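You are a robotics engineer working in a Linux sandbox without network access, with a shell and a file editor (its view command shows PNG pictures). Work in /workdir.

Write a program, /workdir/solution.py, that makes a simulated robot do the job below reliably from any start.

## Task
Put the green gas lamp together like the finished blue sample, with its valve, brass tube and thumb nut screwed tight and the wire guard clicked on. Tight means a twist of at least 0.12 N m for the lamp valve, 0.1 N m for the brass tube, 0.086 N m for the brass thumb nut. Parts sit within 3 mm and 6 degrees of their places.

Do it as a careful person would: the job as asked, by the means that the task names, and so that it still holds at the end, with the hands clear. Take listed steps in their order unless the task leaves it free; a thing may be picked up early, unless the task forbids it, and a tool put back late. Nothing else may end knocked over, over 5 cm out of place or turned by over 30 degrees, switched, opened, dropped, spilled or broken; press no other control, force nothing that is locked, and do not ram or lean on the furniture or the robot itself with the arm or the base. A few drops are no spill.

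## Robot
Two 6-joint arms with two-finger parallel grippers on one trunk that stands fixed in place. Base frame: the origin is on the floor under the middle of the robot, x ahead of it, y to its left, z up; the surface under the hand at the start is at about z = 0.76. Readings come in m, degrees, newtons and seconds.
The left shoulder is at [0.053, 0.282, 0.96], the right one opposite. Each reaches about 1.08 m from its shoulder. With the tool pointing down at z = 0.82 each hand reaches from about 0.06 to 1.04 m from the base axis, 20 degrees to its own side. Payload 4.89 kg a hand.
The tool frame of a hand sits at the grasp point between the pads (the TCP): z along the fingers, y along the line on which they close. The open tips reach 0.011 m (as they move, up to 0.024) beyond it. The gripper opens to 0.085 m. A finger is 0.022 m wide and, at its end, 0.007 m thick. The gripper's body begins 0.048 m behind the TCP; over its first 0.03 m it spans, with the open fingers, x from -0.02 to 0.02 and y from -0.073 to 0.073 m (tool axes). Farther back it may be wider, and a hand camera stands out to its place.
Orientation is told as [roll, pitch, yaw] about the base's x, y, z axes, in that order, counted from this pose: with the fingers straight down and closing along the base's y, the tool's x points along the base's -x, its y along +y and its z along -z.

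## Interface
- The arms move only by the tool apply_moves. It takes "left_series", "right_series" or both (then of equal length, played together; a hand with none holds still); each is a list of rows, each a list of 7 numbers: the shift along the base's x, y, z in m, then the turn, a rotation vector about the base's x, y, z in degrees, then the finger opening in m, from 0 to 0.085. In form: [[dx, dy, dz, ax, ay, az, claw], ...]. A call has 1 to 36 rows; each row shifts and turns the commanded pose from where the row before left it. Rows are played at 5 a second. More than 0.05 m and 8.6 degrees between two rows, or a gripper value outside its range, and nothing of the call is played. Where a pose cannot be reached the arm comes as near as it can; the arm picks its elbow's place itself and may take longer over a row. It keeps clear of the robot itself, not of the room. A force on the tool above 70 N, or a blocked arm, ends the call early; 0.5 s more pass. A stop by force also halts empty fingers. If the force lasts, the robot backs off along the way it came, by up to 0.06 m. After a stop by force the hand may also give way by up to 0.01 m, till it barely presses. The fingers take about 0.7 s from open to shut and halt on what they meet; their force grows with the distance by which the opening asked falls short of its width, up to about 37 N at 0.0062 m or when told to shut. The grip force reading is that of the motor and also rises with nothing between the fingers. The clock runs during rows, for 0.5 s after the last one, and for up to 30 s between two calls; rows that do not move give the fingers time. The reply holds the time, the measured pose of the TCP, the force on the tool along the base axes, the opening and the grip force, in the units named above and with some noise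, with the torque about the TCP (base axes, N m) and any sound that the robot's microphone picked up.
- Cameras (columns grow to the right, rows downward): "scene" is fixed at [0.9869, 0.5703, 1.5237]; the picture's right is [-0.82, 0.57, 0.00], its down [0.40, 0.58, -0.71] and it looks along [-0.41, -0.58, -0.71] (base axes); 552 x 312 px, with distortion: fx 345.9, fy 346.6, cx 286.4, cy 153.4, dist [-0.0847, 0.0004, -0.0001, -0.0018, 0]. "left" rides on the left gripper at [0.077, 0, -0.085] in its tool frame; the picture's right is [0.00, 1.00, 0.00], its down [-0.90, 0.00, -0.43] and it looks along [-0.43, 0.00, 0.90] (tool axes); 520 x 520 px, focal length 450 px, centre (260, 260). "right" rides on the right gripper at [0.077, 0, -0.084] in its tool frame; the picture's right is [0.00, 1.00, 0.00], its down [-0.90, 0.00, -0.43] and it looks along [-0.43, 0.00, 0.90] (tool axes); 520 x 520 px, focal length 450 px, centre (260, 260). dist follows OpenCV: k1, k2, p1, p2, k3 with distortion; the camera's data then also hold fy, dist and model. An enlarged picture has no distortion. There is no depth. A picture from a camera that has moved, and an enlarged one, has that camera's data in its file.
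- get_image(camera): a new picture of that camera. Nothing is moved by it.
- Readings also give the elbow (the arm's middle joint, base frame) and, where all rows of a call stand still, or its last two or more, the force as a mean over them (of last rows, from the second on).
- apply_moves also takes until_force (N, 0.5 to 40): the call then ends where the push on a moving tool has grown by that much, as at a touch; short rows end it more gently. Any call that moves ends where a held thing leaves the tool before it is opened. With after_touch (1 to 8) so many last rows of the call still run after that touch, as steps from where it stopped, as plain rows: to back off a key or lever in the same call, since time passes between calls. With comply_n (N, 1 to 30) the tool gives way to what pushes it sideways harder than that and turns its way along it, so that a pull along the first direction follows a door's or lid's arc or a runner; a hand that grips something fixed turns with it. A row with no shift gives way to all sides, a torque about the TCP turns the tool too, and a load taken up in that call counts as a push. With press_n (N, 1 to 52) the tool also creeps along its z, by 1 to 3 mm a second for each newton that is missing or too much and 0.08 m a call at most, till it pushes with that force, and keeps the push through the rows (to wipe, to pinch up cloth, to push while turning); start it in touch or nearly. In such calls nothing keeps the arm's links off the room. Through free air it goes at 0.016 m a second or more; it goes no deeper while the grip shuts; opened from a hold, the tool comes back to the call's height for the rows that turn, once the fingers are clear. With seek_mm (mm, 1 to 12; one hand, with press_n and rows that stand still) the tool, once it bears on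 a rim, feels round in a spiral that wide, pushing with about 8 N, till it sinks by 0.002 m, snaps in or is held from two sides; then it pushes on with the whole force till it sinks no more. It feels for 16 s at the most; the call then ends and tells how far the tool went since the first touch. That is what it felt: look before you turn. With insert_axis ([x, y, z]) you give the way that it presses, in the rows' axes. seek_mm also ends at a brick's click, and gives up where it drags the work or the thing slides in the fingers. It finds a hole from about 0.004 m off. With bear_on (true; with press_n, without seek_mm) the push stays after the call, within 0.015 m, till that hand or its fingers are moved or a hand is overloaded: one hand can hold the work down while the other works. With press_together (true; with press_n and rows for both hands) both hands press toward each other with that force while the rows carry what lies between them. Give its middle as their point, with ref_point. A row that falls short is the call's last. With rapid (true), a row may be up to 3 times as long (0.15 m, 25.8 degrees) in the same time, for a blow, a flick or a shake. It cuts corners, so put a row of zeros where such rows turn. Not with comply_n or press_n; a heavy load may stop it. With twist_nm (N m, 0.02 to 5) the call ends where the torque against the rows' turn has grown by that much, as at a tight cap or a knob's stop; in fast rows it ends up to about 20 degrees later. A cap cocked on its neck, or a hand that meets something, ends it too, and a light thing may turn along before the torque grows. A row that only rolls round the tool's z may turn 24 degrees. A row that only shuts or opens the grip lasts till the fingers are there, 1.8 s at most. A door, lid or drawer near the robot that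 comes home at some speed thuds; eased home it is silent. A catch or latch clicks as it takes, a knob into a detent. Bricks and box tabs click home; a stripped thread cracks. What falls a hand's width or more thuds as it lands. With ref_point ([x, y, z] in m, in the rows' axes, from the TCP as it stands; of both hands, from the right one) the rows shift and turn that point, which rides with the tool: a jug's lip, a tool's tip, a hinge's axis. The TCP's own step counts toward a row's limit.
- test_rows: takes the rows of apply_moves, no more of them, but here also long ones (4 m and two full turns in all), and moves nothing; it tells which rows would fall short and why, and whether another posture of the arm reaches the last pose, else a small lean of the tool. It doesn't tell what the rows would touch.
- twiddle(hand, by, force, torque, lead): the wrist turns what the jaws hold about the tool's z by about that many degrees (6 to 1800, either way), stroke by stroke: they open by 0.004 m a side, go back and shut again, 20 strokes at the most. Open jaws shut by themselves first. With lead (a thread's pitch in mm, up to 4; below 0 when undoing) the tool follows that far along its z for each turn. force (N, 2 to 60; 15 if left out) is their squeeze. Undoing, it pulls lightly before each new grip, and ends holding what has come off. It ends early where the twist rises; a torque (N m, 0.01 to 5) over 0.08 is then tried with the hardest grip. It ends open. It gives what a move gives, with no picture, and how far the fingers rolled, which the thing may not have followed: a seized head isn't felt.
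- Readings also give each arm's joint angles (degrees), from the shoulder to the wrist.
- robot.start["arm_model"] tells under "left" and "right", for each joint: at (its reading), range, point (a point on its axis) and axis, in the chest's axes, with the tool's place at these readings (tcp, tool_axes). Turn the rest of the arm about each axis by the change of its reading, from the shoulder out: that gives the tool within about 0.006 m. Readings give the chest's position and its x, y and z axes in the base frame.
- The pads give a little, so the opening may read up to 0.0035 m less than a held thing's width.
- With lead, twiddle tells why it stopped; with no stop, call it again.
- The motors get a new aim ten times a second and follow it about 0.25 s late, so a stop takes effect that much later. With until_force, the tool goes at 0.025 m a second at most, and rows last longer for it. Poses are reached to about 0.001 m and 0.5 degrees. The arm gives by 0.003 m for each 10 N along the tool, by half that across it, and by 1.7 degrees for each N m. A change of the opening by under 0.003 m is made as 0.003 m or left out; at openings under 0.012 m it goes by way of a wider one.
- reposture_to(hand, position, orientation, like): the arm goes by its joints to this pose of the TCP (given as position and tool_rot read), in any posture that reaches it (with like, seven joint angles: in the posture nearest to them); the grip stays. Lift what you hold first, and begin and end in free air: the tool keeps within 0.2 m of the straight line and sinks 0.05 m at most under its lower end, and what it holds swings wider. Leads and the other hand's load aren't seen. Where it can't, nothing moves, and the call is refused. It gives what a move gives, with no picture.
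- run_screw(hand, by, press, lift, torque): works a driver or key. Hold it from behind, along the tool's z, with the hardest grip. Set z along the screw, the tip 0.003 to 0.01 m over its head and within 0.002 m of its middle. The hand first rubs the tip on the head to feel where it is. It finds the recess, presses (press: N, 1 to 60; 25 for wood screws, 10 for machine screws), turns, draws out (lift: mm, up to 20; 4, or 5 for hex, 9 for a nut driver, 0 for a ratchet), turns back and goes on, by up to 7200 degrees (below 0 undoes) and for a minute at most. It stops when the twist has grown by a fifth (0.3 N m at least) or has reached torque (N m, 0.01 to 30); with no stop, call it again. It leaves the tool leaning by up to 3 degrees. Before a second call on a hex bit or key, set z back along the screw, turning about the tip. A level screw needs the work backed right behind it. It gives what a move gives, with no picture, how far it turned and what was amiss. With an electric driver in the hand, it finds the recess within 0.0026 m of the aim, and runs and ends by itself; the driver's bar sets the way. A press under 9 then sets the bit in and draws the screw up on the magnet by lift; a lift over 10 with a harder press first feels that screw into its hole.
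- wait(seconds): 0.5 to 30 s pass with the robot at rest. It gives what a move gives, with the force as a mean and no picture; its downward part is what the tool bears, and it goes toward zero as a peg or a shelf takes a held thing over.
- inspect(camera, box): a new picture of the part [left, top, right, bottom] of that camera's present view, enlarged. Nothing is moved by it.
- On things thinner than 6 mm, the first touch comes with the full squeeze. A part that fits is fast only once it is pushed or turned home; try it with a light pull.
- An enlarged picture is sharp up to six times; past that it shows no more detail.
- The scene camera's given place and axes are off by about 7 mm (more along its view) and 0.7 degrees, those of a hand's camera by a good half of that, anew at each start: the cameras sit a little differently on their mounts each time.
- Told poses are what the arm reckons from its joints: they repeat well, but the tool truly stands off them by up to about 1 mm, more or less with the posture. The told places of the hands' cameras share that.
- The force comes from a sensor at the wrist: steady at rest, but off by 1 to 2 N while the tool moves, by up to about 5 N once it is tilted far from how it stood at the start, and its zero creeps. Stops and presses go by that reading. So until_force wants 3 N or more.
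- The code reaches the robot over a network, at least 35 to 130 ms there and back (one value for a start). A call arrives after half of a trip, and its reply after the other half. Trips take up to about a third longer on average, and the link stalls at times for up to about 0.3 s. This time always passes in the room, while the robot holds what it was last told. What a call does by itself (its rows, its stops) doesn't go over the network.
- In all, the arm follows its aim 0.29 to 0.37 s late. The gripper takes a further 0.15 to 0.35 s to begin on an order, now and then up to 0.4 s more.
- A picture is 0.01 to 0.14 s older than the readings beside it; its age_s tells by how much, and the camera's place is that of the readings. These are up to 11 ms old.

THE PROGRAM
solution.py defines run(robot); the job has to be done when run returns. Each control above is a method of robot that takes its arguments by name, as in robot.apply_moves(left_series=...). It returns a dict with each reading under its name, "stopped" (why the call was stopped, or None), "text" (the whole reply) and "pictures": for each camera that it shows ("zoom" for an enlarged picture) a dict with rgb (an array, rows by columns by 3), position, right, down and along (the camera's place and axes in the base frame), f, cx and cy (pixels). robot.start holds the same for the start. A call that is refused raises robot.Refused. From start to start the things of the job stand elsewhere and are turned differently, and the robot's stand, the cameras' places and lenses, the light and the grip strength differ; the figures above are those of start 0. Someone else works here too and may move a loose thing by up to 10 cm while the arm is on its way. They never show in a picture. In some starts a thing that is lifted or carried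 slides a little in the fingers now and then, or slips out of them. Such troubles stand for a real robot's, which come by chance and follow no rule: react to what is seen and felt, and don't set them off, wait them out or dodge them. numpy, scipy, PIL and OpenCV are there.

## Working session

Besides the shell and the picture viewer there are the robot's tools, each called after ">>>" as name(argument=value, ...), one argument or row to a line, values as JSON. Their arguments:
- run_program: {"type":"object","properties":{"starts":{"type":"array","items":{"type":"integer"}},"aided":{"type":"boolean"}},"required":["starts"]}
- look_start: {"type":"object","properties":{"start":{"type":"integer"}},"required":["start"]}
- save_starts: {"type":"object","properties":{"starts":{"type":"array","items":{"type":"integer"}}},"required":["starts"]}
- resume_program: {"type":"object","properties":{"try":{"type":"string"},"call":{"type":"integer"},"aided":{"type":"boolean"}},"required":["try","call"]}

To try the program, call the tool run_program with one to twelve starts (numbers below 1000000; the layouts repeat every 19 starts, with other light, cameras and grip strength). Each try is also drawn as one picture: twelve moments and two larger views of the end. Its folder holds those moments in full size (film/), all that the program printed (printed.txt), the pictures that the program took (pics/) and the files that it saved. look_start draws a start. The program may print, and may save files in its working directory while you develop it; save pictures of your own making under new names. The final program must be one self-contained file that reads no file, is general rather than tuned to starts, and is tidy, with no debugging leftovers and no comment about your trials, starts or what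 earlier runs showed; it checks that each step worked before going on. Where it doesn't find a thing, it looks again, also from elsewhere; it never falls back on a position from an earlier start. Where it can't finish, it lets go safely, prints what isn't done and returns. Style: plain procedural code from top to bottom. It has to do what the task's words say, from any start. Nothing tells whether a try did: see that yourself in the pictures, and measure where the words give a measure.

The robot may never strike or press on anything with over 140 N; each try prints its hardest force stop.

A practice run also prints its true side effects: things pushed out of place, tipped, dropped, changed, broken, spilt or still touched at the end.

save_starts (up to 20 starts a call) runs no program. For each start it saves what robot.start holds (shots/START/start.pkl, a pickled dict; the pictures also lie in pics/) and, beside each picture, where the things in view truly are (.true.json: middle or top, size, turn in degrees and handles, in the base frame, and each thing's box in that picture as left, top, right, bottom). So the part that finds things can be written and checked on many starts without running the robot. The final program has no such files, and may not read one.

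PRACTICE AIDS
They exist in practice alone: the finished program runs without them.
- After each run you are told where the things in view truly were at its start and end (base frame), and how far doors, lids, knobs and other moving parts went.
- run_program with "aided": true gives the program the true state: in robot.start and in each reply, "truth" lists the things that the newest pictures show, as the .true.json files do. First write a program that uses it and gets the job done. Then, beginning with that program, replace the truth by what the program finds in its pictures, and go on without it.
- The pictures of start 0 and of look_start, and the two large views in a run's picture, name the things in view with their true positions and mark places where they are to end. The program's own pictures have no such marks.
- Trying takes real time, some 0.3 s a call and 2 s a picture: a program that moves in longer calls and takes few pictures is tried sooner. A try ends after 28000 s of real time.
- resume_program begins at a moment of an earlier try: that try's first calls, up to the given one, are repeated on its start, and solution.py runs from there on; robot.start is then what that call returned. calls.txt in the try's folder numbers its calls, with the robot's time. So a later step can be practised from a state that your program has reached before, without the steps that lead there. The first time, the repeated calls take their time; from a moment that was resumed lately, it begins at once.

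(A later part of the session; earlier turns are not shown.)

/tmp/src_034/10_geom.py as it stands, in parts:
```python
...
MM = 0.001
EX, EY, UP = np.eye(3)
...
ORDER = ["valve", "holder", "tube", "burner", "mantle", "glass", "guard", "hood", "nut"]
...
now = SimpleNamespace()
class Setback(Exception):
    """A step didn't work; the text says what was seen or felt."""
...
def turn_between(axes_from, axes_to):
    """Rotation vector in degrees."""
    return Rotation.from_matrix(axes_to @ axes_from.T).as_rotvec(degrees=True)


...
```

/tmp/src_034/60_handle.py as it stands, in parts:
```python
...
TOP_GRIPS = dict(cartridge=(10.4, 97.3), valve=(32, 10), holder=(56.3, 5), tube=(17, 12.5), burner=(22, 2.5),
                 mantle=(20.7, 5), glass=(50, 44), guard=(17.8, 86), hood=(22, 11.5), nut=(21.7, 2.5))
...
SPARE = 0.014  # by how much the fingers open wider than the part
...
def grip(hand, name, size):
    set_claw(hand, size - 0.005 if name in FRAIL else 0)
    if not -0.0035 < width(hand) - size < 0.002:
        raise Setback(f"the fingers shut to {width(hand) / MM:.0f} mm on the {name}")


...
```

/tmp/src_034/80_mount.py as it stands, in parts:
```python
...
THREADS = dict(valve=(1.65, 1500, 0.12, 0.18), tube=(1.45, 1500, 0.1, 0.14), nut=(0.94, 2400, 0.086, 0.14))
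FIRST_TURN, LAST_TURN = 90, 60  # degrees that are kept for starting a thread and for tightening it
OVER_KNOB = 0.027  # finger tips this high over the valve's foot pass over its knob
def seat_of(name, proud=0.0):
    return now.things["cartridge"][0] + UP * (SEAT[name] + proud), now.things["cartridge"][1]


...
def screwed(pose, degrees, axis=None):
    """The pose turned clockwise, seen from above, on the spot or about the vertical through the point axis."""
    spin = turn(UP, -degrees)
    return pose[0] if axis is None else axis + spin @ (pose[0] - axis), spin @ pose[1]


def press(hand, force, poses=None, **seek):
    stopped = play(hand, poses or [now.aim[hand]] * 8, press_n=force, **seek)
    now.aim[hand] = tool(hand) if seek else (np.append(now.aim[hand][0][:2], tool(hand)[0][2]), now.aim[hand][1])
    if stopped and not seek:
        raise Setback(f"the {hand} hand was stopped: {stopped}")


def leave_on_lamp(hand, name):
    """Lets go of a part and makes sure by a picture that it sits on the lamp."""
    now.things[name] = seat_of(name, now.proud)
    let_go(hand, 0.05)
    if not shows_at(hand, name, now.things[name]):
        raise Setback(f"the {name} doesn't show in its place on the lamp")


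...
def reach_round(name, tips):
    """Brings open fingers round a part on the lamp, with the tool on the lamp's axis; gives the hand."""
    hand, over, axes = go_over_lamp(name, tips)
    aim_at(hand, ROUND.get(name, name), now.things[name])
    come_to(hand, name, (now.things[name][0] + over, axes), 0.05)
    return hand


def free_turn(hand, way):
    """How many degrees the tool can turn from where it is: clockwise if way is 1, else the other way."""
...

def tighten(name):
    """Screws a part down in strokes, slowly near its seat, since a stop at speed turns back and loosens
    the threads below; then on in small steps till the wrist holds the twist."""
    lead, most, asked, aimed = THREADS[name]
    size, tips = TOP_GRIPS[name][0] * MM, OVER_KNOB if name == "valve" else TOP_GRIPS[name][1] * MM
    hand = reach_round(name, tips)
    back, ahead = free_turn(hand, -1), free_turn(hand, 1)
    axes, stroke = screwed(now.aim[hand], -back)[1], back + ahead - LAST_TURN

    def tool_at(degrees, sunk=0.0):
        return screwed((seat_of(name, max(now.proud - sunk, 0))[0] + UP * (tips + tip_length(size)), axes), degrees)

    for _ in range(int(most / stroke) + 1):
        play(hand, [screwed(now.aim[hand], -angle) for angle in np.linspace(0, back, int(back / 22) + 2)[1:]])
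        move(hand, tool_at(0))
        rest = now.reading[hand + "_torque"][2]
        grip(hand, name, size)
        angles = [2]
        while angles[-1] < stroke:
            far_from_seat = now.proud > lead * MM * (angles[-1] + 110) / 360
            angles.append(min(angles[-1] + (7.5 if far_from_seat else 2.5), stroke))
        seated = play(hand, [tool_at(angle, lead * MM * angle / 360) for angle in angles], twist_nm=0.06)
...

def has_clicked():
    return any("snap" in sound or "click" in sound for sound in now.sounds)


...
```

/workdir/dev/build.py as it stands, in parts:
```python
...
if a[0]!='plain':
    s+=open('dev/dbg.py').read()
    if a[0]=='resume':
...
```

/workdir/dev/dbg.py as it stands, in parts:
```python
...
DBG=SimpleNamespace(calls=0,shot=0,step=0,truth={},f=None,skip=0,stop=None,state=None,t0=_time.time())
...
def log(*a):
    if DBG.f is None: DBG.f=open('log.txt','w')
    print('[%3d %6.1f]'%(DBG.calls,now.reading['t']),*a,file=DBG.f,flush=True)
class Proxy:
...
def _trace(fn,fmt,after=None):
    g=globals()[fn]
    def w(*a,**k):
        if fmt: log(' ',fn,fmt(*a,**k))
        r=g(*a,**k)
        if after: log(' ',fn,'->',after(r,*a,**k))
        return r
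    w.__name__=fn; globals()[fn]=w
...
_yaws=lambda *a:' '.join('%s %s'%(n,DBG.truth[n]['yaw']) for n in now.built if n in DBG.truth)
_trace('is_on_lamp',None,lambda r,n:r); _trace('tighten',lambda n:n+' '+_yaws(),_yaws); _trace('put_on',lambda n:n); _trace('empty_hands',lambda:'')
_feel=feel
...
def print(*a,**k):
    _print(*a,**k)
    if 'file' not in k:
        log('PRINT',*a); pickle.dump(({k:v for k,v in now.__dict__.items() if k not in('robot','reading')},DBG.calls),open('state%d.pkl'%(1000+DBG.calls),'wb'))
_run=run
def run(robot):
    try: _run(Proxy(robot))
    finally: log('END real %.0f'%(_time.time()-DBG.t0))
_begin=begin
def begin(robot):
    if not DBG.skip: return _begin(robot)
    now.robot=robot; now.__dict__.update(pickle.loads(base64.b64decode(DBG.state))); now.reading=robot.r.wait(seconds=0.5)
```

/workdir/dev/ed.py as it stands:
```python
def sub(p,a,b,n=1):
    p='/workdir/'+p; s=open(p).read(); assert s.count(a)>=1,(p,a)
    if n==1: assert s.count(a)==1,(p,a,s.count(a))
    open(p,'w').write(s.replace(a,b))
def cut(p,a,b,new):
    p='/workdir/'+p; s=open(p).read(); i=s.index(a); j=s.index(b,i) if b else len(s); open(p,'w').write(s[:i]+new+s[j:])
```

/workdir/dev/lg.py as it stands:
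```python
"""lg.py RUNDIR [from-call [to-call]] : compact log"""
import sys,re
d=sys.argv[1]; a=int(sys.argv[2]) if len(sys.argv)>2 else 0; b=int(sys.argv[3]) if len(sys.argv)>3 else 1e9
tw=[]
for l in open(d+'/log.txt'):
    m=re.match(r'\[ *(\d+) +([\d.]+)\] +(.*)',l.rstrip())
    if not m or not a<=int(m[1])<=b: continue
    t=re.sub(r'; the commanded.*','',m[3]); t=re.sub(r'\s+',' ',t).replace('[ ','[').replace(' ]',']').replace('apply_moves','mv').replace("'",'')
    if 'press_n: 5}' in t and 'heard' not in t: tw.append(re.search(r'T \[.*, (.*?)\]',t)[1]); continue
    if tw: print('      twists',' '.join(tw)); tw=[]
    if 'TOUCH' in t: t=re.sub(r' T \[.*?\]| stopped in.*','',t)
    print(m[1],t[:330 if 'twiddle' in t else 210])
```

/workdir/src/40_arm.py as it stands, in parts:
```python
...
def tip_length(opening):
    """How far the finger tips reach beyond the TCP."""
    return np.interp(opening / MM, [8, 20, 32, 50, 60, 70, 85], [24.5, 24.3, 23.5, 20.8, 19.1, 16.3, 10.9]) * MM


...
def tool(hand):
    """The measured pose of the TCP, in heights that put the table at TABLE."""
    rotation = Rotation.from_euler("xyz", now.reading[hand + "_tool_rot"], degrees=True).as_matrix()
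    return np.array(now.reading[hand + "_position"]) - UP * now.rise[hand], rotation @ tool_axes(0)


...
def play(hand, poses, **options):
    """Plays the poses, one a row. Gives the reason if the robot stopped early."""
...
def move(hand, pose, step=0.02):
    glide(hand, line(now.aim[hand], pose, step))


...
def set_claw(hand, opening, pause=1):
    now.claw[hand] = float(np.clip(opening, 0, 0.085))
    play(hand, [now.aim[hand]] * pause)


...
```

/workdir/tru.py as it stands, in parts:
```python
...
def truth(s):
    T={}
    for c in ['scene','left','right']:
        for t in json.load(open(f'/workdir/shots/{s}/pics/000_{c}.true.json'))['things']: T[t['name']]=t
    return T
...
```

```bash
cd /workdir && python3 dev/lg.py runs/034_start47 50 125 | cut -c1-230 | head -50; echo; python3 dev/lg.py runs/034_start50 118 142 | cut -c1-330; echo ...;  python3 dev/lg.py runs/034_start50 226 250 | cut -c1-330; echo ...; python3 dev/lg.py runs/034_start50 314 340 | cut -c1-330
```

```text
51 mv l {until_force: 3.5} [0.7198, 0.1003, 0.7843] yaw 0.0 F [0.0, 0.0, 0.6] w 0.0204
51 feel True left [-0.14 0.21 3.9]
52 touch_table -> left rise 0.00
55 o011 sighting holder [0.7811 0.3318 0.7584] d [-1. -1.3 -1.6] [0. -0. 0.] m 0.85 cpu 0.4 true [0.782, 0.327, 0.767] tilt 0
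58 o012 sighting holder [0.7815 0.3374 0.7649] d [0.5 5.6 4.9] [-0. 0. -0.] m 0.04 cpu 0.3 true [0.864, 0.304, 0.767] tilt 0
60 o013 sighting holder [0.7773 0.3364 0.767] d [-3.7 4.7 7.] [0. 0. 0.] m 0.06 cpu 0.3 true [0.864, 0.304, 0.767] tilt 0
62 o014 sighting holder [0.7766 0.3289 0.7622] d [-4.4 -2.9 2.2] [-0. 0. 0.] m 0.07 cpu 0.4 true [0.864, 0.304, 0.767] tilt 0
65 o015 sighting holder [0.777 0.3378 0.7584] d [-4. 6. -1.6] [-0. -0. -0.] m 0.05 cpu 0.3 true [0.864, 0.304, 0.767] tilt 0
68 o016 sighting holder [0.7719 0.3351 0.7591] d [-9.1 3.3 -0.9] [-0. 0. 0.] m 0.06 cpu 0.3 true [0.864, 0.304, 0.767] tilt 0
71 o017 sighting holder [0.7805 0.3377 0.7674] d [-0.5 5.9 7.4] [-0. -0. -0.] m 0.06 cpu 0.4 true [0.864, 0.304, 0.767] tilt 0
74 o018 sighting holder [0.7733 0.3368 0.7693] d [-7.7 5. 9.3] [0. 0. -0.] m 0.06 cpu 0.4 true [0.864, 0.304, 0.767] tilt 0
76 o019 sighting holder [0.7869 0.3362 0.7625] d [5.9 4.4 2.5] [-0. 0. 0.] m 0.07 cpu 0.4 true [0.864, 0.304, 0.767] tilt 0
79 o020 sighting holder [0.786 0.3353 0.75] d [5. 3.5 -10.] [-0. -0. -0.] m 0.09 cpu 0.4 true [0.864, 0.304, 0.767] tilt 0
79 PRINT Setback: the left cameras pictures of the holder dont agree.
79 empty_hands
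89 table [0.59 1.155 -0.655 0.45] sample [846 -240] | cartridge [870 50] | hood [847 219] err 7 | valve [719 -264] L err 7 | holder [864 311] err 7 | mantle [645 -178] err 1 | nut [687 -331] err 1 | tube [741 -155
94 mv l {until_force: 3.5} [0.7195, 0.1, 0.7841] yaw -0.2 F [-0.5, 0.6, 1.0] w 0.0204
94 feel True left [-0.5 -0. 19.8]
96 mv l {until_force: 3.5} [0.7201, 0.1, 0.7843] yaw -0.2 F [-0.1, -0.2, 1.1] w 0.0204
96 feel True left [0.76 0.06 4.2]
97 touch_table -> left rise 0.00
100 o021 sighting hood [0.846 0.2176 0.7585] d [-1.3 -1.3 -1.4] [0. -0. -0.] m 0.90 cpu 0.3 true [0.847, 0.212, 0.771] tilt 0
103 o022 sighting hood [0.8455 0.2172 0.7596] d [-0.4 -0.3 -0.4] [0. -0. -0.] m 0.87 cpu 0.3 true [0.847, 0.212, 0.771] tilt 0
105 o023 sighting hood [0.8424 0.2107 0.76] d [-2.7 -6.2 -0.] [-0. 0. 0.] m 0.90 cpu 0.3 true [0.847, 0.212, 0.771] tilt 0
107 o024 sighting hood [0.8474 0.2124 0.7602] d [-0. 0.2 0.2] [0. 0. 0.] m 0.93 cpu 0.3 true [0.847, 0.212, 0.771] tilt 0
110 o025 sighting hood [0.8475 0.2122 0.76] d [0.3 -0.1 -0.] [0. -0. -0.] m 0.90 cpu 0.3 true [0.847, 0.212, 0.771] tilt 0
113 o026 sighting hood [0.8473 0.212 0.7595] d [0. -0.2 -0.5] [0. -0. -0.] m 0.95 cpu 0.3 true [0.847, 0.212, 0.771] tilt 0
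116 o027 sighting hood [0.8472 0.2121 0.76] d [-0. -0.1 0.] [0. -0. -0.] m 0.97 cpu 0.4 true [0.847, 0.212, 0.771] tilt 0
119 o028 sighting hood [0.8472 0.2118 0.7598] d [-0. -0.4 -0.2] [-0. -0. -0.] m 0.91 cpu 0.3 true [0.847, 0.212, 0.771] tilt 0
121 o029 sighting hood [0.8476 0.2124 0.7604] d [0.4 0.2 0.4] [0. -0. 0.] m 0.89 cpu 0.3 true [0.847, 0.212, 0.771] tilt 0
124 o030 sighting hood [0.8473 0.2124 0.7601] d [0. 0.3 0.1] [0. -0. 0.] m 0.90 cpu 0.3 true [0.847, 0.212, 0.771] tilt 0
124 calibrate -> left [74.67 -3.17 -86.97] [-19.63 -20.02 88.63]
124 calibrate -> shift [-4.2 3. -0.9] rot [0.26 -0.29 0.16] res [0.1 0.07] depth [0.4 0.5 0.4 0.4 0.4 0.4 0.4 0.2 0.5 0.3]
124 STEP 4 survey () real 518

118 o027 check_hold valve True m [0.79 0.79 0.79 0.79 0.79] moved [-0. -0.2 0.5] rot [0.9 -0.1 -0.2] held [14.5 -7. 8.5] fit [0.7152 -0.4383 0.8104] true [0.737, -0.433, 0.809] tilt 90
120 mv r {until_force: 4} [0.7309, -0.4332, 0.7852] yaw -5.0 F [-0.2, 0.1, 0.0] w 0.0448
120 feel True left [0.75 -0.46 11.94]
123 o028 shows_at valve True [0.7154 -0.4355 0.7754] d [0.3 2.7 -0.5] [-7. 0. -0.] m 0.25 0.71 0.57 0.71 cpu 0.2 true [0.737, -0.431, 0.774] tilt 90
123 pick right valve [0.715 -0.438 0.776] tilt 90 head -5 lean 40
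126 o029 measure valve [0.7148 -0.4351 0.776] d [-0.3 3. 0.2] [-9. 0. -1.] m 0.72 0.76 0.66 0.40 0.37 0.52 0.37 0.41 cpu 1.5 true [0.737, -0.431, 0.774] tilt 90
128 mv r {until_force: 5} [0.743, -0.4286, 0.7882] yaw -13.2 F [-0.8, -0.6, -0.1] w 0.0589
128 feel True left [2.35 0.52 2.28]
128 PRINT Setback: the fingers met something on their way to the valve.
128 empty_hands
140 table [0.59 1.155 -0.66 0.395] sample [846 -289] | cartridge [728 -40] | hood [671 136] err 1 | valve [735 -437] L err 6 | holder [661 252] err 1 | mantle [900 206] err 1 | nut [722 -190] err 1 | tube [657 -192
140 put_on valve
140 pick right valve [0.715 -0.435 0.776] tilt 90 head -4 lean 40
...
226 o045 shows_at holder True [0.7288 -0.0406 0.8904] d [-0.1 0.3 0.4] [0. 0. 0.] m 0.90 0.90 0.41 0.37 cpu 0.5 true [0.729, -0.041, 0.898] tilt 0
226 STEP 17 mount (tube,) real 869
226 put_on tube
226 pick right tube [0.666 -0.205 0.769] tilt 90 head 125 lean 40
231 o046 measure tube [0.6662 -0.2054 0.7688] d [-0.3 -0.6 0.2] [-0. -0. 1.] m 0.89 0.89 0.89 0.88 0.45 0.38 0.38 0.55 cpu 1.2 true [0.656, -0.191, 0.768] tilt 90
233 feel False left [0.42 0.57 -0.17]
234 o047 shows_at tube True [0.666 -0.2051 0.7687] d [-0.2 0.2 0.2] [0. 0. -0.] m 0.86 0.86 0.51 0.55 cpu 0.2 true [0.656, -0.191, 0.768] tilt 90
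236 mv r {} [0.6505, -0.1828, 0.8186] yaw -54.3 F [-1.6, 0.8, -0.8] T [-0.18, -0.27, 0.08] w 0.0 stopped in row 8 (right hand): the held thing left the tool
236 PRINT Setback: the tube has slipped out of the fingers.
236 empty_hands
248 table [0.59 1.155 -0.655 0.395] sample [845 -290] | cartridge [730 -41] | valve [730 -41] err 6 | holder [730 -41] err 1 | hood [671 136] err 1 | mantle [901 206] err 1 | nut [721 -191] err 1 | tube [658 -193] 
248 put_on tube
248 pick right tube [0.667 -0.206 0.769] tilt 90 head 124 lean 40
...
314 o058 shows_at tube True [0.7295 -0.0416 0.8937] d [-0. 0.2 0.7] [0. -0. 0.] m 0.87 0.88 0.56 0.48 cpu 0.3 true [0.729, -0.042, 0.911] tilt 0
314 tighten -> cartridge 84.0 valve -12.0 holder 23.0 tube -113.0
314 STEP 18 mount (burner,) real 1143
314 put_on burner
314 pick right burner [0.653 -0.377 0.76] tilt 0 head 0 lean 0
318 o059 measure burner [0.6537 -0.3777 0.76] d [0.2 -0.3 0.1] [0. -0. 0.] m 0.93 0.46 0.14 cpu 0.1 true [0.653, -0.378, 0.77] tilt 0
320 feel False left [0.38 -0.02 -0.04]
321 o060 shows_at burner False [0.6518 -0.3751 0.7584] d [-1.8 2.4 -1.6] [1. 1. 0.] m 0.05 0.09 0.06 0.05 cpu 0.2 true [0.649, -0.323, 0.77] tilt 0
321 PRINT Setback: the burner isnt between the fingers.
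321 empty_hands
332 table [0.59 1.155 -0.655 0.395] sample [846 -289] | cartridge [731 -41] | valve [731 -41] err 8 | holder [731 -41] err 1 | tube [731 -41] err 2 | hood [671 136] err 1 | mantle [901 206] err 1 | nut [722 -190] e
332 put_on burner
332 pick right burner [0.65 -0.322 0.76] tilt 0 head -0 lean 0
337 o061 measure burner [0.6495 -0.3234 0.7599] d [-0.3 -1.2 -0.1] [-0. -0. 0.] m 0.93 0.15 0.20 cpu 0.1 true [0.649, -0.323, 0.77] tilt 0
339 feel False left [-0.13 -0.21 0.46]
340 o062 shows_at burner True [0.6495 -0.3236 0.7598] d [-0.1 -0.2 -0.1] [0. 0. -0.] m 0.98 0.98 0.52 0.68 cpu 0.1 true [0.649, -0.323, 0.77] tilt 0
```

```bash
cd /workdir && python3 - <<'E'
import glob,re
for f in sorted(glob.glob('runs/0[23]*/log.txt')):
    L=open(f).read().split('\n')
    for i,l in enumerate(L):
        if 'left the tool' in l or 'has left the fingers' in l or 'askew' in l:
            p=next((x for x in L[i::-1] if ' pick ' in x and '->' not in x),'')
            p2=next((x for x in L[i::-1] if ' pick ->' in x),'')
            nm=p.split('pick')[1].split()[1] if p else '?'
            s=next((x for x in L[i:] if ' table [' in x),'')
            m=re.search(nm+r' \[[^|]*',s)
            print(f[5:16],re.sub(r'\s+',' ',p)[:90],'|',re.sub(r'\s+',' ',l)[:62],'|',' '.join(re.findall('heard.*',l))[:50],'|',m and m[0])
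E
```

```text
024_start21 [ 97 257.6] pick right cartridge [ 0.855 -0.018 0.76 ] tilt 0 head 112 lean 10 | [105 274.8] apply_moves r {} [0.7952, -0.0053, 0.8924] yaw 15. |  | cartridge [815 -13] 
024_start21 [ 97 257.6] pick right cartridge [ 0.855 -0.018 0.76 ] tilt 0 head 112 lean 10 | [105 277.1] PRINT Setback: the right hand was stopped: stopped |  | cartridge [815 -13] 
025_start21 [ 70 184.3] pick right valve [ 0.745 -0.048 0.776] tilt 90 head -117 lean 40 | [ 77 229.7] apply_moves r {} [0.7515, -0.1551, 0.8169] yaw 88. |  | valve [ 758 -118] err 6 
025_start21 [ 70 184.3] pick right valve [ 0.745 -0.048 0.776] tilt 90 head -117 lean 40 | [ 77 232.8] PRINT Setback: the right hand was stopped: stopped |  | valve [ 758 -118] err 6 
025_start21 [ 70 184.3] pick right valve [ 0.745 -0.048 0.776] tilt 90 head -117 lean 40 | [ 79 241.3] PRINT Setback: the valve has left the fingers. |  | valve [ 758 -118] err 6 
025_start24 [300 845.4] pick left guard [0.853 0.139 0.793] tilt 97 head 69 lean 37 | [307 858.9] apply_moves l {} [0.8368, 0.1706, 0.8413] yaw 54.3 |  | guard [862 161] L err 2
025_start24 [300 845.4] pick left guard [0.853 0.139 0.793] tilt 97 head 69 lean 37 | [307 860.6] PRINT Setback: the left hand was stopped: stopped  |  | guard [862 161] L err 2
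027_start21 [128 351.0] pick right valve [ 0.75 -0.185 0.76 ] tilt 0 head -1 lean 0 | [138 374.0] apply_moves r {} [0.7525, -0.1741, 0.9405] yaw 15. | heard: thud / stopped in row 7 (right hand): the h | valve [756 -86] L err 6 
027_start24 [101 286.8] pick right valve [ 0.644 -0.185 0.76 ] tilt 0 head 91 lean 0 | [110 309.1] apply_moves r {} [0.6453, -0.185, 0.8222] yaw 74.4 |  | valve [ 645 -189] err 7 
027_start32 [127 348.0] pick right valve [ 0.675 -0.38 0.76 ] tilt 0 head -120 lean 0 | [136 366.3] apply_moves r {} [0.674, -0.3798, 0.9121] yaw 45.1 |  | valve [ 663 -296] L err 7 
031_start32 [391 1168.3] pick right nut [ 0.645 -0.158 0.76 ] tilt 0 head 0 lean 0 | [402 1191.3] apply_moves r {} [0.6453, -0.1579, 0.8923] yaw 15 |  | nut [ 702 -154] L err 1
031_start32 [434 1277.7] pick right nut [ 0.66 -0.2 0.76] tilt 0 head 0 lean 0 | [443 1294.9] apply_moves r {} [0.6621, -0.1544, 0.9183] yaw 45 |  | nut [719 -96] L err 2
033_start32 [249 782.3] pick right tube [ 0.69 -0.23 0.76] tilt 0 head -0 lean 0 | [259 804.0] apply_moves r {} [0.6893, -0.2299, 0.8263] yaw -0. |  | tube [ 690 -230] err 0 
034_start50 [226 633.0] pick right tube [ 0.666 -0.205 0.769] tilt 90 head 125 lean 40 | [236 658.4] apply_moves r {} [0.6505, -0.1828, 0.8186] yaw -54 |  | tube [ 658 -193] L err 2 
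034_start56 [105 298.7] pick right tube [ 0.759 -0.112 0.769] tilt 90 head 55 lean 20 | [115 321.8] apply_moves r {} [0.7165, -0.2098, 0.8196] yaw 6.5 |  | tube [ 717 -193] L err 1 
034_start56 [510 1340.0] pick left hood [0.952 0.067 0.76 ] tilt 0 head -0 lean 20 | [520 1363.5] apply_moves l {} [0.9468, 0.0682, 0.8214] yaw -14 |  | hood [950  65] err 2 
```

```bash
cd /workdir && grep -h "check_hold" runs/027*/log.txt runs/034*/log.txt | python3 -c "
import sys,re
import numpy as np
for l in sys.stdin:
    m=re.search(r'check_hold (\w+) (\w+) m \[(.*?)\] moved \[(.*?)\] rot \[(.*?)\]',l)
    mv=np.array(m[4].split(),float); rot=np.array(m[5].split(),float)
    if np.linalg.norm(mv)>1.5 or m[2]=='False' or np.abs(rot[:2]).max()>2: print(m[1],m[2],m[3],mv,rot)
"; grep -h "check_hold" runs/027*/log.txt runs/034*/log.txt | wc -l
```

```text
glass True 0.37 0.94 0.94 0.49 [-0.  0.  6.] [ 0.1 -0.3  0. ]
tube True 0.5  0.51 0.49 0.57 [ 0.6  0.5 -1.8] [-0.1  1.  -0.3]
valve True 0.54 0.66 0.66 0.66 [ 1.4  0.1 -2.2] [5.9 3.7 2.5]
valve True 0.61 0.75 0.76 0.6  [-0.3 -0.2 -1. ] [ 0.5 -4.   0.1]
valve True 0.58 0.72 0.73 0.72 [ 0.8 -0.1  2.4] [-0.   2.  -2.9]
hood True 0.48 0.91 0.92 0.91 [-0.2 -0.1  3.6] [ 0.1  0.1 -0. ]
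guard True 0.79 0.77 0.78 0.79 [-0.1 -1.8 -0.3] [ 0.5 -0.  -0.6]
guard True 0.59 0.64 0.59 0.57 0.56 [-1.2  0.5  3.3] [ 0.4 -2.3  0.7]
valve True 0.6  0.82 0.59 0.82 0.82 [ 1.9  0.  -1.9] [-1.3  6.3  0.2]
glass True 0.34 0.85 0.85 0.69 0.85 [ 0.4 -0.   6.1] [-0.2  0.1  0. ]
guard True 0.43 0.49 0.37 0.28 0.41 [10.1  0.5  5.4] [-0.3  1.  -0. ]
valve True 0.73 0.71 0.72 0.72 0.71 [0.7 0.3 0.2] [ 2.5 -0.2  3.6]
240
```

```bash
cd /workdir && PYTHONPATH=dev python3 - <<'E'
from ed import *
cut('src/80_mount.py','def tighten(name):','def has_clicked','''def turn_tight(hand, aimed, zero):
    """Turns on in small steps till the wrist holds the twist aimed at, or hardly any. Gives the most that it held."""
    twists = []
    while len(twists) < LAST_TURN // 5 - 1:
        press(hand, 5, [screwed(now.aim[hand], 5)] * 5)
        twists.append(now.reading[hand + "_torque"][2] - zero)
        if twists[-1] > aimed or len(twists) > 3 and max(twists) < 0.07:
            break
    press(hand, 1, [now.aim[hand]] * 4)
    return max(twists)


def tighten(name):
    """Screws a part down in strokes, slowly near its seat, since a stop at speed turns back and loosens
    the threads below. Wherever the twist rises, it tries whether the part gets tight."""
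    lead, turn_left, asked, aimed = THREADS[name]
    size, tips = TOP_GRIPS[name][0] * MM, OVER_KNOB if name == "valve" else TOP_GRIPS[name][1] * MM
    hand = reach_round(name, tips)
    back, ahead = free_turn(hand, -1), free_turn(hand, 1)
    axes, stroke = screwed(now.aim[hand], -back)[1], back + ahead - LAST_TURN
    zeros, twists = [], []

    def tool_at(degrees):
        proud = max(now.proud - lead * MM * degrees / 360, 0)
        return screwed((seat_of(name, proud)[0] + UP * (tips + tip_length(size)), axes), degrees)

    while not twists or twists[-1] < (asked + 0.02 if max(twists[:-1], default=0) > asked else aimed):
        if turn_left < 0 or len(twists) > 8:
            raise Setback(f"the {name} turns on without getting tight")
        set_claw(hand, size + SPARE)
        play(hand, [screwed(now.aim[hand], -angle) for angle in np.linspace(0, back, int(back / 22) + 2)[1:]])
        zeros.append(now.reading[hand + "_torque"][2])
        move(hand, tool_at(0))
        zeros.append(now.reading[hand + "_torque"][2])
        grip(hand, name, size)
        angles = [2]
        while angles[-1] < stroke:
            far_from_seat = now.proud > lead * MM * (angles[-1] + 110) / 360
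            angles.append(min(angles[-1] + (7.5 if far_from_seat else 2.5), stroke))
        if play(hand, [tool_at(angle) for angle in angles], twist_nm=min(0.06 + 0.02 * len(twists), 0.1)):
            twists.append(turn_tight(hand, aimed, np.mean(zeros[-6:])))
        back = (turn_between(tool(hand)[1], axes)[2] + 10) % 360 - 10
        turn_left, now.proud = turn_left - back, max(now.proud - lead * MM * back / 360, 0)
    now.proud = 0.0
    leave_on_lamp(hand, name)


''')
sub('src/80_mount.py','''        play(hand, [screwed(now.aim[hand], -angle) for angle in np.linspace(0, back, int(back / 22) + 2)[1:]])''','''        play(hand, [screwed(now.aim[hand], -angle) for angle in np.linspace(0, back, int(abs(back) / 22) + 2)[1:]])''')
E
grep -n "twist_nm" runs/034_start*/log.txt | grep stopped | sed -E 's/.*start([0-9]+).*\[ *([0-9]+) .*T \[(.*)\] w.*row ([0-9]+).*/\1 \2 T \3 row \4/' | column -c 200
```

```text
bash: column: command not found
```

```bash
cd /workdir && PYTHONPATH=dev python3 - <<'E'
from ed import *
sub('src/80_mount.py','zeros, twists = [], []','zeros, twists = [], [0.0]')
sub('src/80_mount.py','while not twists or twists[-1] < (asked + 0.02 if max(twists[:-1], default=0) > asked else aimed):','while twists[-1] < aimed and min(twists[-2:]) < asked + 0.015:')
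sub('src/80_mount.py','min(0.06 + 0.02 * len(twists), 0.1)','min(0.04 + 0.02 * len(twists), 0.1)')
sub('dev/dbg.py',"_trace('is_on_lamp',","_trace('turn_tight',None,lambda r,h,a,z:'%.3f zero %.3f proud %.1f'%(r,z,now.proud*1000)); _trace('is_on_lamp',")
sub('dev/dbg.py',"""    try: _run(Proxy(robot))
""","""    try:
        _run(Proxy(robot))
        if DBG.truth:
            old=dict(DBG.truth); DBG.truth.clear(); now.robot.get_image(camera='scene'); c=np.array(DBG.truth.get('holder',old['holder'])['centre'])
            log('FINAL',' | '.join('%s%s %s t%s'%(n,'' if n in DBG.truth else '(old)',np.round((np.array(t['centre'])-c)*1000).astype(int),t['tilt']) for n,t in (old|DBG.truth).items() if n in ORDER))
""")
E
grep  "twist_nm" runs/034_start*/log.txt | grep stopped | sed -E 's/.*start([0-9]+)[^[]*\[ *([0-9]+) .*T \[.*, (.*)\] w.*row ([0-9]+).*/\1:\2 T\3 r\4/' | tr '\n' ';'; python3 dev/lg.py runs/034_start56 105 135 | cut -c1-250
```

```text
38:202 T-0.1 r14;38:288 T-0.12 r16;38:456 T-0.1 r25;39:229 T-0.1 r19;39:314 T-0.05 r15;39:500 T-0.08 r26;41:145 T-0.04 r3;41:205 T-0.11 r5;41:289 T-0.11 r20;41:472 T-0.1 r10;44:178 T-0.11 r17;44:277 T-0.07 r19;44:454 T-0.01 r3;44:492 T-0.08 r17;46:150 T0.01 r10;46:201 T-0.07 r34;46:285 T-0.06 r20;46:483 T-0.09 r11;47:238 T-0.11 r20;47:322 T-0.07 r19;47:507 T-0.07 r13;50:201 T-0.09 r18;50:307 T-0.04 r18;50:512 T-0.09 r10;52:151 T-0.03 r3;52:187 T-0.12 r9;52:289 T-0.08 r17;52:473 T-0.07 r25;55:196 T-0.1 r19;55:281 T-0.05 r20;55:467 T-0.02 r10;56:207 T0.0 r22;56:244 T0.01 r8;56:286 T0.0 r19;56:321 T-0.12 r2;56:421 T-0.08 r20;56:614 T0.07 r16;56:665 T-0.09 r18;105 o024 shows_at neck True [0.75 -0.4405 0.7603] d [0.1 -0.5 0.3] [-0. 0. 0.] m 0.76 0.76 0.77 0.75 cpu 0.2
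105 pick right tube [0.759 -0.112 0.769] tilt 90 head 55 lean 20
109 o025 measure tube [0.7583 -0.1111 0.769] d [-0.1 0.4 0.4] [-0. 0. -1.] m 0.83 0.84 0.84 0.79 0.52 0.51 0.52 0.32 cpu 1.0 true [0.769, -0.097, 0.768] tilt 90
111 feel False left [0.8 -0.56 0.57]
112 o026 shows_at tube True [0.7584 -0.1115 0.7689] d [0.1 -0.3 0.3] [-0. 0. 0.] m 0.91 0.91 0.83 0.52 cpu 0.1 true [0.769, -0.097, 0.768] tilt 90
114 pick -> True w 16.8
114 set_down [0.735 -0.215 0.76] tilt 0 head 0
115 mv r {} [0.7165, -0.2098, 0.8196] yaw 6.5 F [-0.8, -0.8, 1.3] T [0.03, 0.21, 0.16] w 0.0 stopped in row 16 (right hand): the held thing left the tool
115 PRINT Setback: the tube has slipped out of the fingers.
115 empty_hands
126 table [0.68 1.155 -0.67 0.3] sample [944 -389] | cartridge [911 -164] | hood [951 67] err 0 | valve [749 -440] err 7 | holder [867 200] err 1 | mantle [716 -290] err 1 | tube [717 -193] L err 1 | nut [777 -332]
126 choose_spot -> [0.76 0. 0.76] from [0.9107 -0.1638 0.76] blocking [glass, guard]
126 pick left glass [0.728 -0.01 0.76] tilt 0 head 0 lean 0
130 o027 measure glass [0.7275 -0.0095 0.76] d [-0.1 0. -0.1] [-0. -0. -0.] m 0.78 0.16 0.12 cpu 0.1 true [0.728, -0.009, 0.799] tilt 0
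132 feel False left [0.22 0.24 -0.65]
133 o028 shows_at glass True [0.7274 -0.0097 0.7596] d [-0.1 -0.1 -0.4] [-0. -0. 0.] m 0.61 0.62 0.19 0.18 cpu 0.1 true [0.728, -0.009, 0.799] tilt 0
135 pick -> True w 49.5
135 set_down [0.75 0.19 0.76] tilt 0 head -30
```

```bash
cd /workdir && cat dev/dry.py; cat dev/sv.py
```

```text
"""Kinematic dry run of the planner on surveyed layouts: dry.py 'glob of dirs'"""
import sys,pickle,glob,time,os,traceback
for f in sorted(glob.glob('/workdir/src/*.py')): exec(open(f).read())
src=open('/workdir/dev/find_test.py').read(); exec(src[src.index('np.set_print'):src.index("if __name__")])
W={}; LOG=[]; POSE={}
def tool(h): return POSE[h]
def width(h): return W[h]
def play(hand,poses,**o):
    now.aim[hand]=POSE[hand]=poses[-1]; now.rows+=len(poses)
    for p in poses:
        j=joints_for(hand,p)
        if j[2]<3: LOG.append('UNREACH'); break
    if not now.load[hand] and now.claw[hand]>0: W[hand]=now.claw[hand]
    now.reading={'text':'snap',hand+'_ft_force':[0,0,0]}
def feel(hand,pose,force,step=.002):
    f=sys._getframe(1).f_code.co_name
    play(hand,[shifted(pose,UP*dict(set_down=.01,put_on=.003,come_to=0)[f])]); return f!='come_to'
def grip(hand,name,size): W[hand]=size; now.claw[hand]=0
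def measure(hand,name,pose,radius=0): return pose
def check_hold(h): return 0,0
def look_over(h,n): pass
def twist_of(h): return 0 if now.claw[h] else .2
def call(c,**a): return {'stopped':'x'}
def survey(): pass
_sd=set_down
def set_down(h,p):
    LOG.append('%s:%s(%s%.0f)>(%.2f,%.2f)%s'%(h[0],now.load[h][0],'L' if is_lying(now.taken) else '',180-tilt_of(tool(h)),*p[0][:2],'L'*int(is_lying(p)))); _sd(h,p); EXTRA.extend(posts_of([n for n in now.things if now.things[n] is p][0],p))
def print2(*a): LOG.append(' '.join(map(str,a)))
_print=print; ims=[]
for d in sorted(glob.glob(sys.argv[1])):
    if os.path.exists(d+'/state05.pkl'): now.__dict__.update(pickle.load(open(d+'/state05.pkl','rb'))[0])
    else:
        if not os.path.exists(d+'/found.pkl'):
            W.update(left=.085,right=.085); _t,_w=tool,width
            exec(open('/workdir/src/40_arm.py').read().split('def tool(hand)')[1].split('def play')[0].join(['def tool(hand)','']))
            views,T=load(d); now.table=find_table(views); th=locate(views,['sample','cartridge']+ORDER); pickle.dump((now.table,th,find_clutter(views,th),now.mount),open(d+'/found.pkl','wb')); tool,width=_t,_w
        now.table,now.things,now.clutter,now.mount=pickle.load(open(d+'/found.pkl','rb'))
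    now.chance=np.random.default_rng(0); now.setbacks=0; now.built=['cartridge']; now.load=dict.fromkeys(SIDE); now.parked=dict.fromkeys(SIDE,True); now.claw=dict.fromkeys(SIDE,.085); now.rows=0
    now.aim={h:(np.array([.48,.4*SIDE[h],1.08]),tool_axes(0)) for h in SIDE}; POSE.update(now.aim); W.update(left=.085,right=.085); LOG.clear(); EXTRA=[]; t0=time.time(); th0=dict(now.things)
    print=print2
    try:
        persist(bring_cartridge); LOG.append('|')
        for n in ORDER: persist(make_room,n)
        LOG.append('|')
        for n in ORDER: persist(mount,n)
    except Setback as e: LOG.append('FAILED')
    print=_print; print(d[-8:],'%.0fs'%(time.time()-t0),'rows',now.rows,' '.join(LOG)); ims.append(topmap(th0,now.clutter,EXTRA))
while len(ims)%2: ims.append(ims[0]*0)
cv2.imwrite('/workdir/pics/m.png',cv2.resize(np.vstack([np.hstack(ims[i:i+2]) for i in range(0,min(len(ims),8),2)]),None,fx=.7,fy=.7,interpolation=cv2.INTER_AREA))
"""sv.py FILES... : replays survey pickles through locate()"""
import sys,pickle,glob,time
for f in sorted(glob.glob('/workdir/src/*.py')): exec(open(f).read())
np.set_printoptions(precision=3,suppress=True,linewidth=200)
def load(f):
    views,wanted,built,T=pickle.load(open(f,'rb'))
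    now.built=built; now.load={h:None for h in SIDE}
    for v in views:
        v['fingers']=v['fingers'].astype(np.float32); v['screened']=np.zeros((520,520),np.float32); v['image']=np.log(v['rgb'].astype(np.float32)+30); v['hues']=hues_of(v)
    return views,wanted,T
if __name__=='__main__':
  _rated=rated; LOG=[]
  def rated(*a): r=_rated(*a); LOG.append(r); return r
  show=[a[5:] for a in sys.argv if a.startswith('show=')]
  for f in [a for a in sys.argv[1:] if a.endswith('pkl')]:
    views,wanted,T=load(f); now.table=find_table(views); LOG.clear(); t0=time.time()
    things=locate(views,wanted); out=[]
    for name in wanted:
        if name in show:
            for e in LOG:
                if e[1]==name: print('   ',name,'%.2f'%e[0],middle_of(name,e[2]),'tilt %.0f head %.0f'%(tilt_of(e[2]),np.degrees(np.arctan2(e[2][1][1,2],e[2][1][0,2]))))
            print('   true',T.get(name))
        if name not in things: out.append(name+' MISSING'); continue
        p=things[name]; sc=[e[0] for e in LOG if e[2] is p]; sc=sc[0] if sc else 0
        other=max([e[0] for e in LOG if e[1]==name and (gap(middle_of(name,e[2]),middle_of(name,p))>.02 or abs(tilt_of(e[2])-tilt_of(p))>20)]+[0])
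        o='%s %.2f/%.2f'%(name[:4],sc,other)
        if name in T and name in ORDER:
            t=T[name]
            if gap(middle_of(name,p),t['centre'])>.014: o+=' OFF%d'%(gap(middle_of(name,p),t['centre'])*1000)
            if (20<t['tilt']<160)!=is_lying(p) or (t['tilt']>160)!=(tilt_of(p)>160): o+=' TILT'
            if 20<t['tilt']<160:
                e=(np.degrees(np.arctan2(p[1][1,2],p[1][0,2]))-t['yaw']+(90 if name=='valve' else 0)+180)%360-180
                if abs(e)>6: o+=' HEAD%d'%e
        out.append(o)
    print(f[5:],'%.0fs'%(time.time()-t0),' | '.join(out))
```

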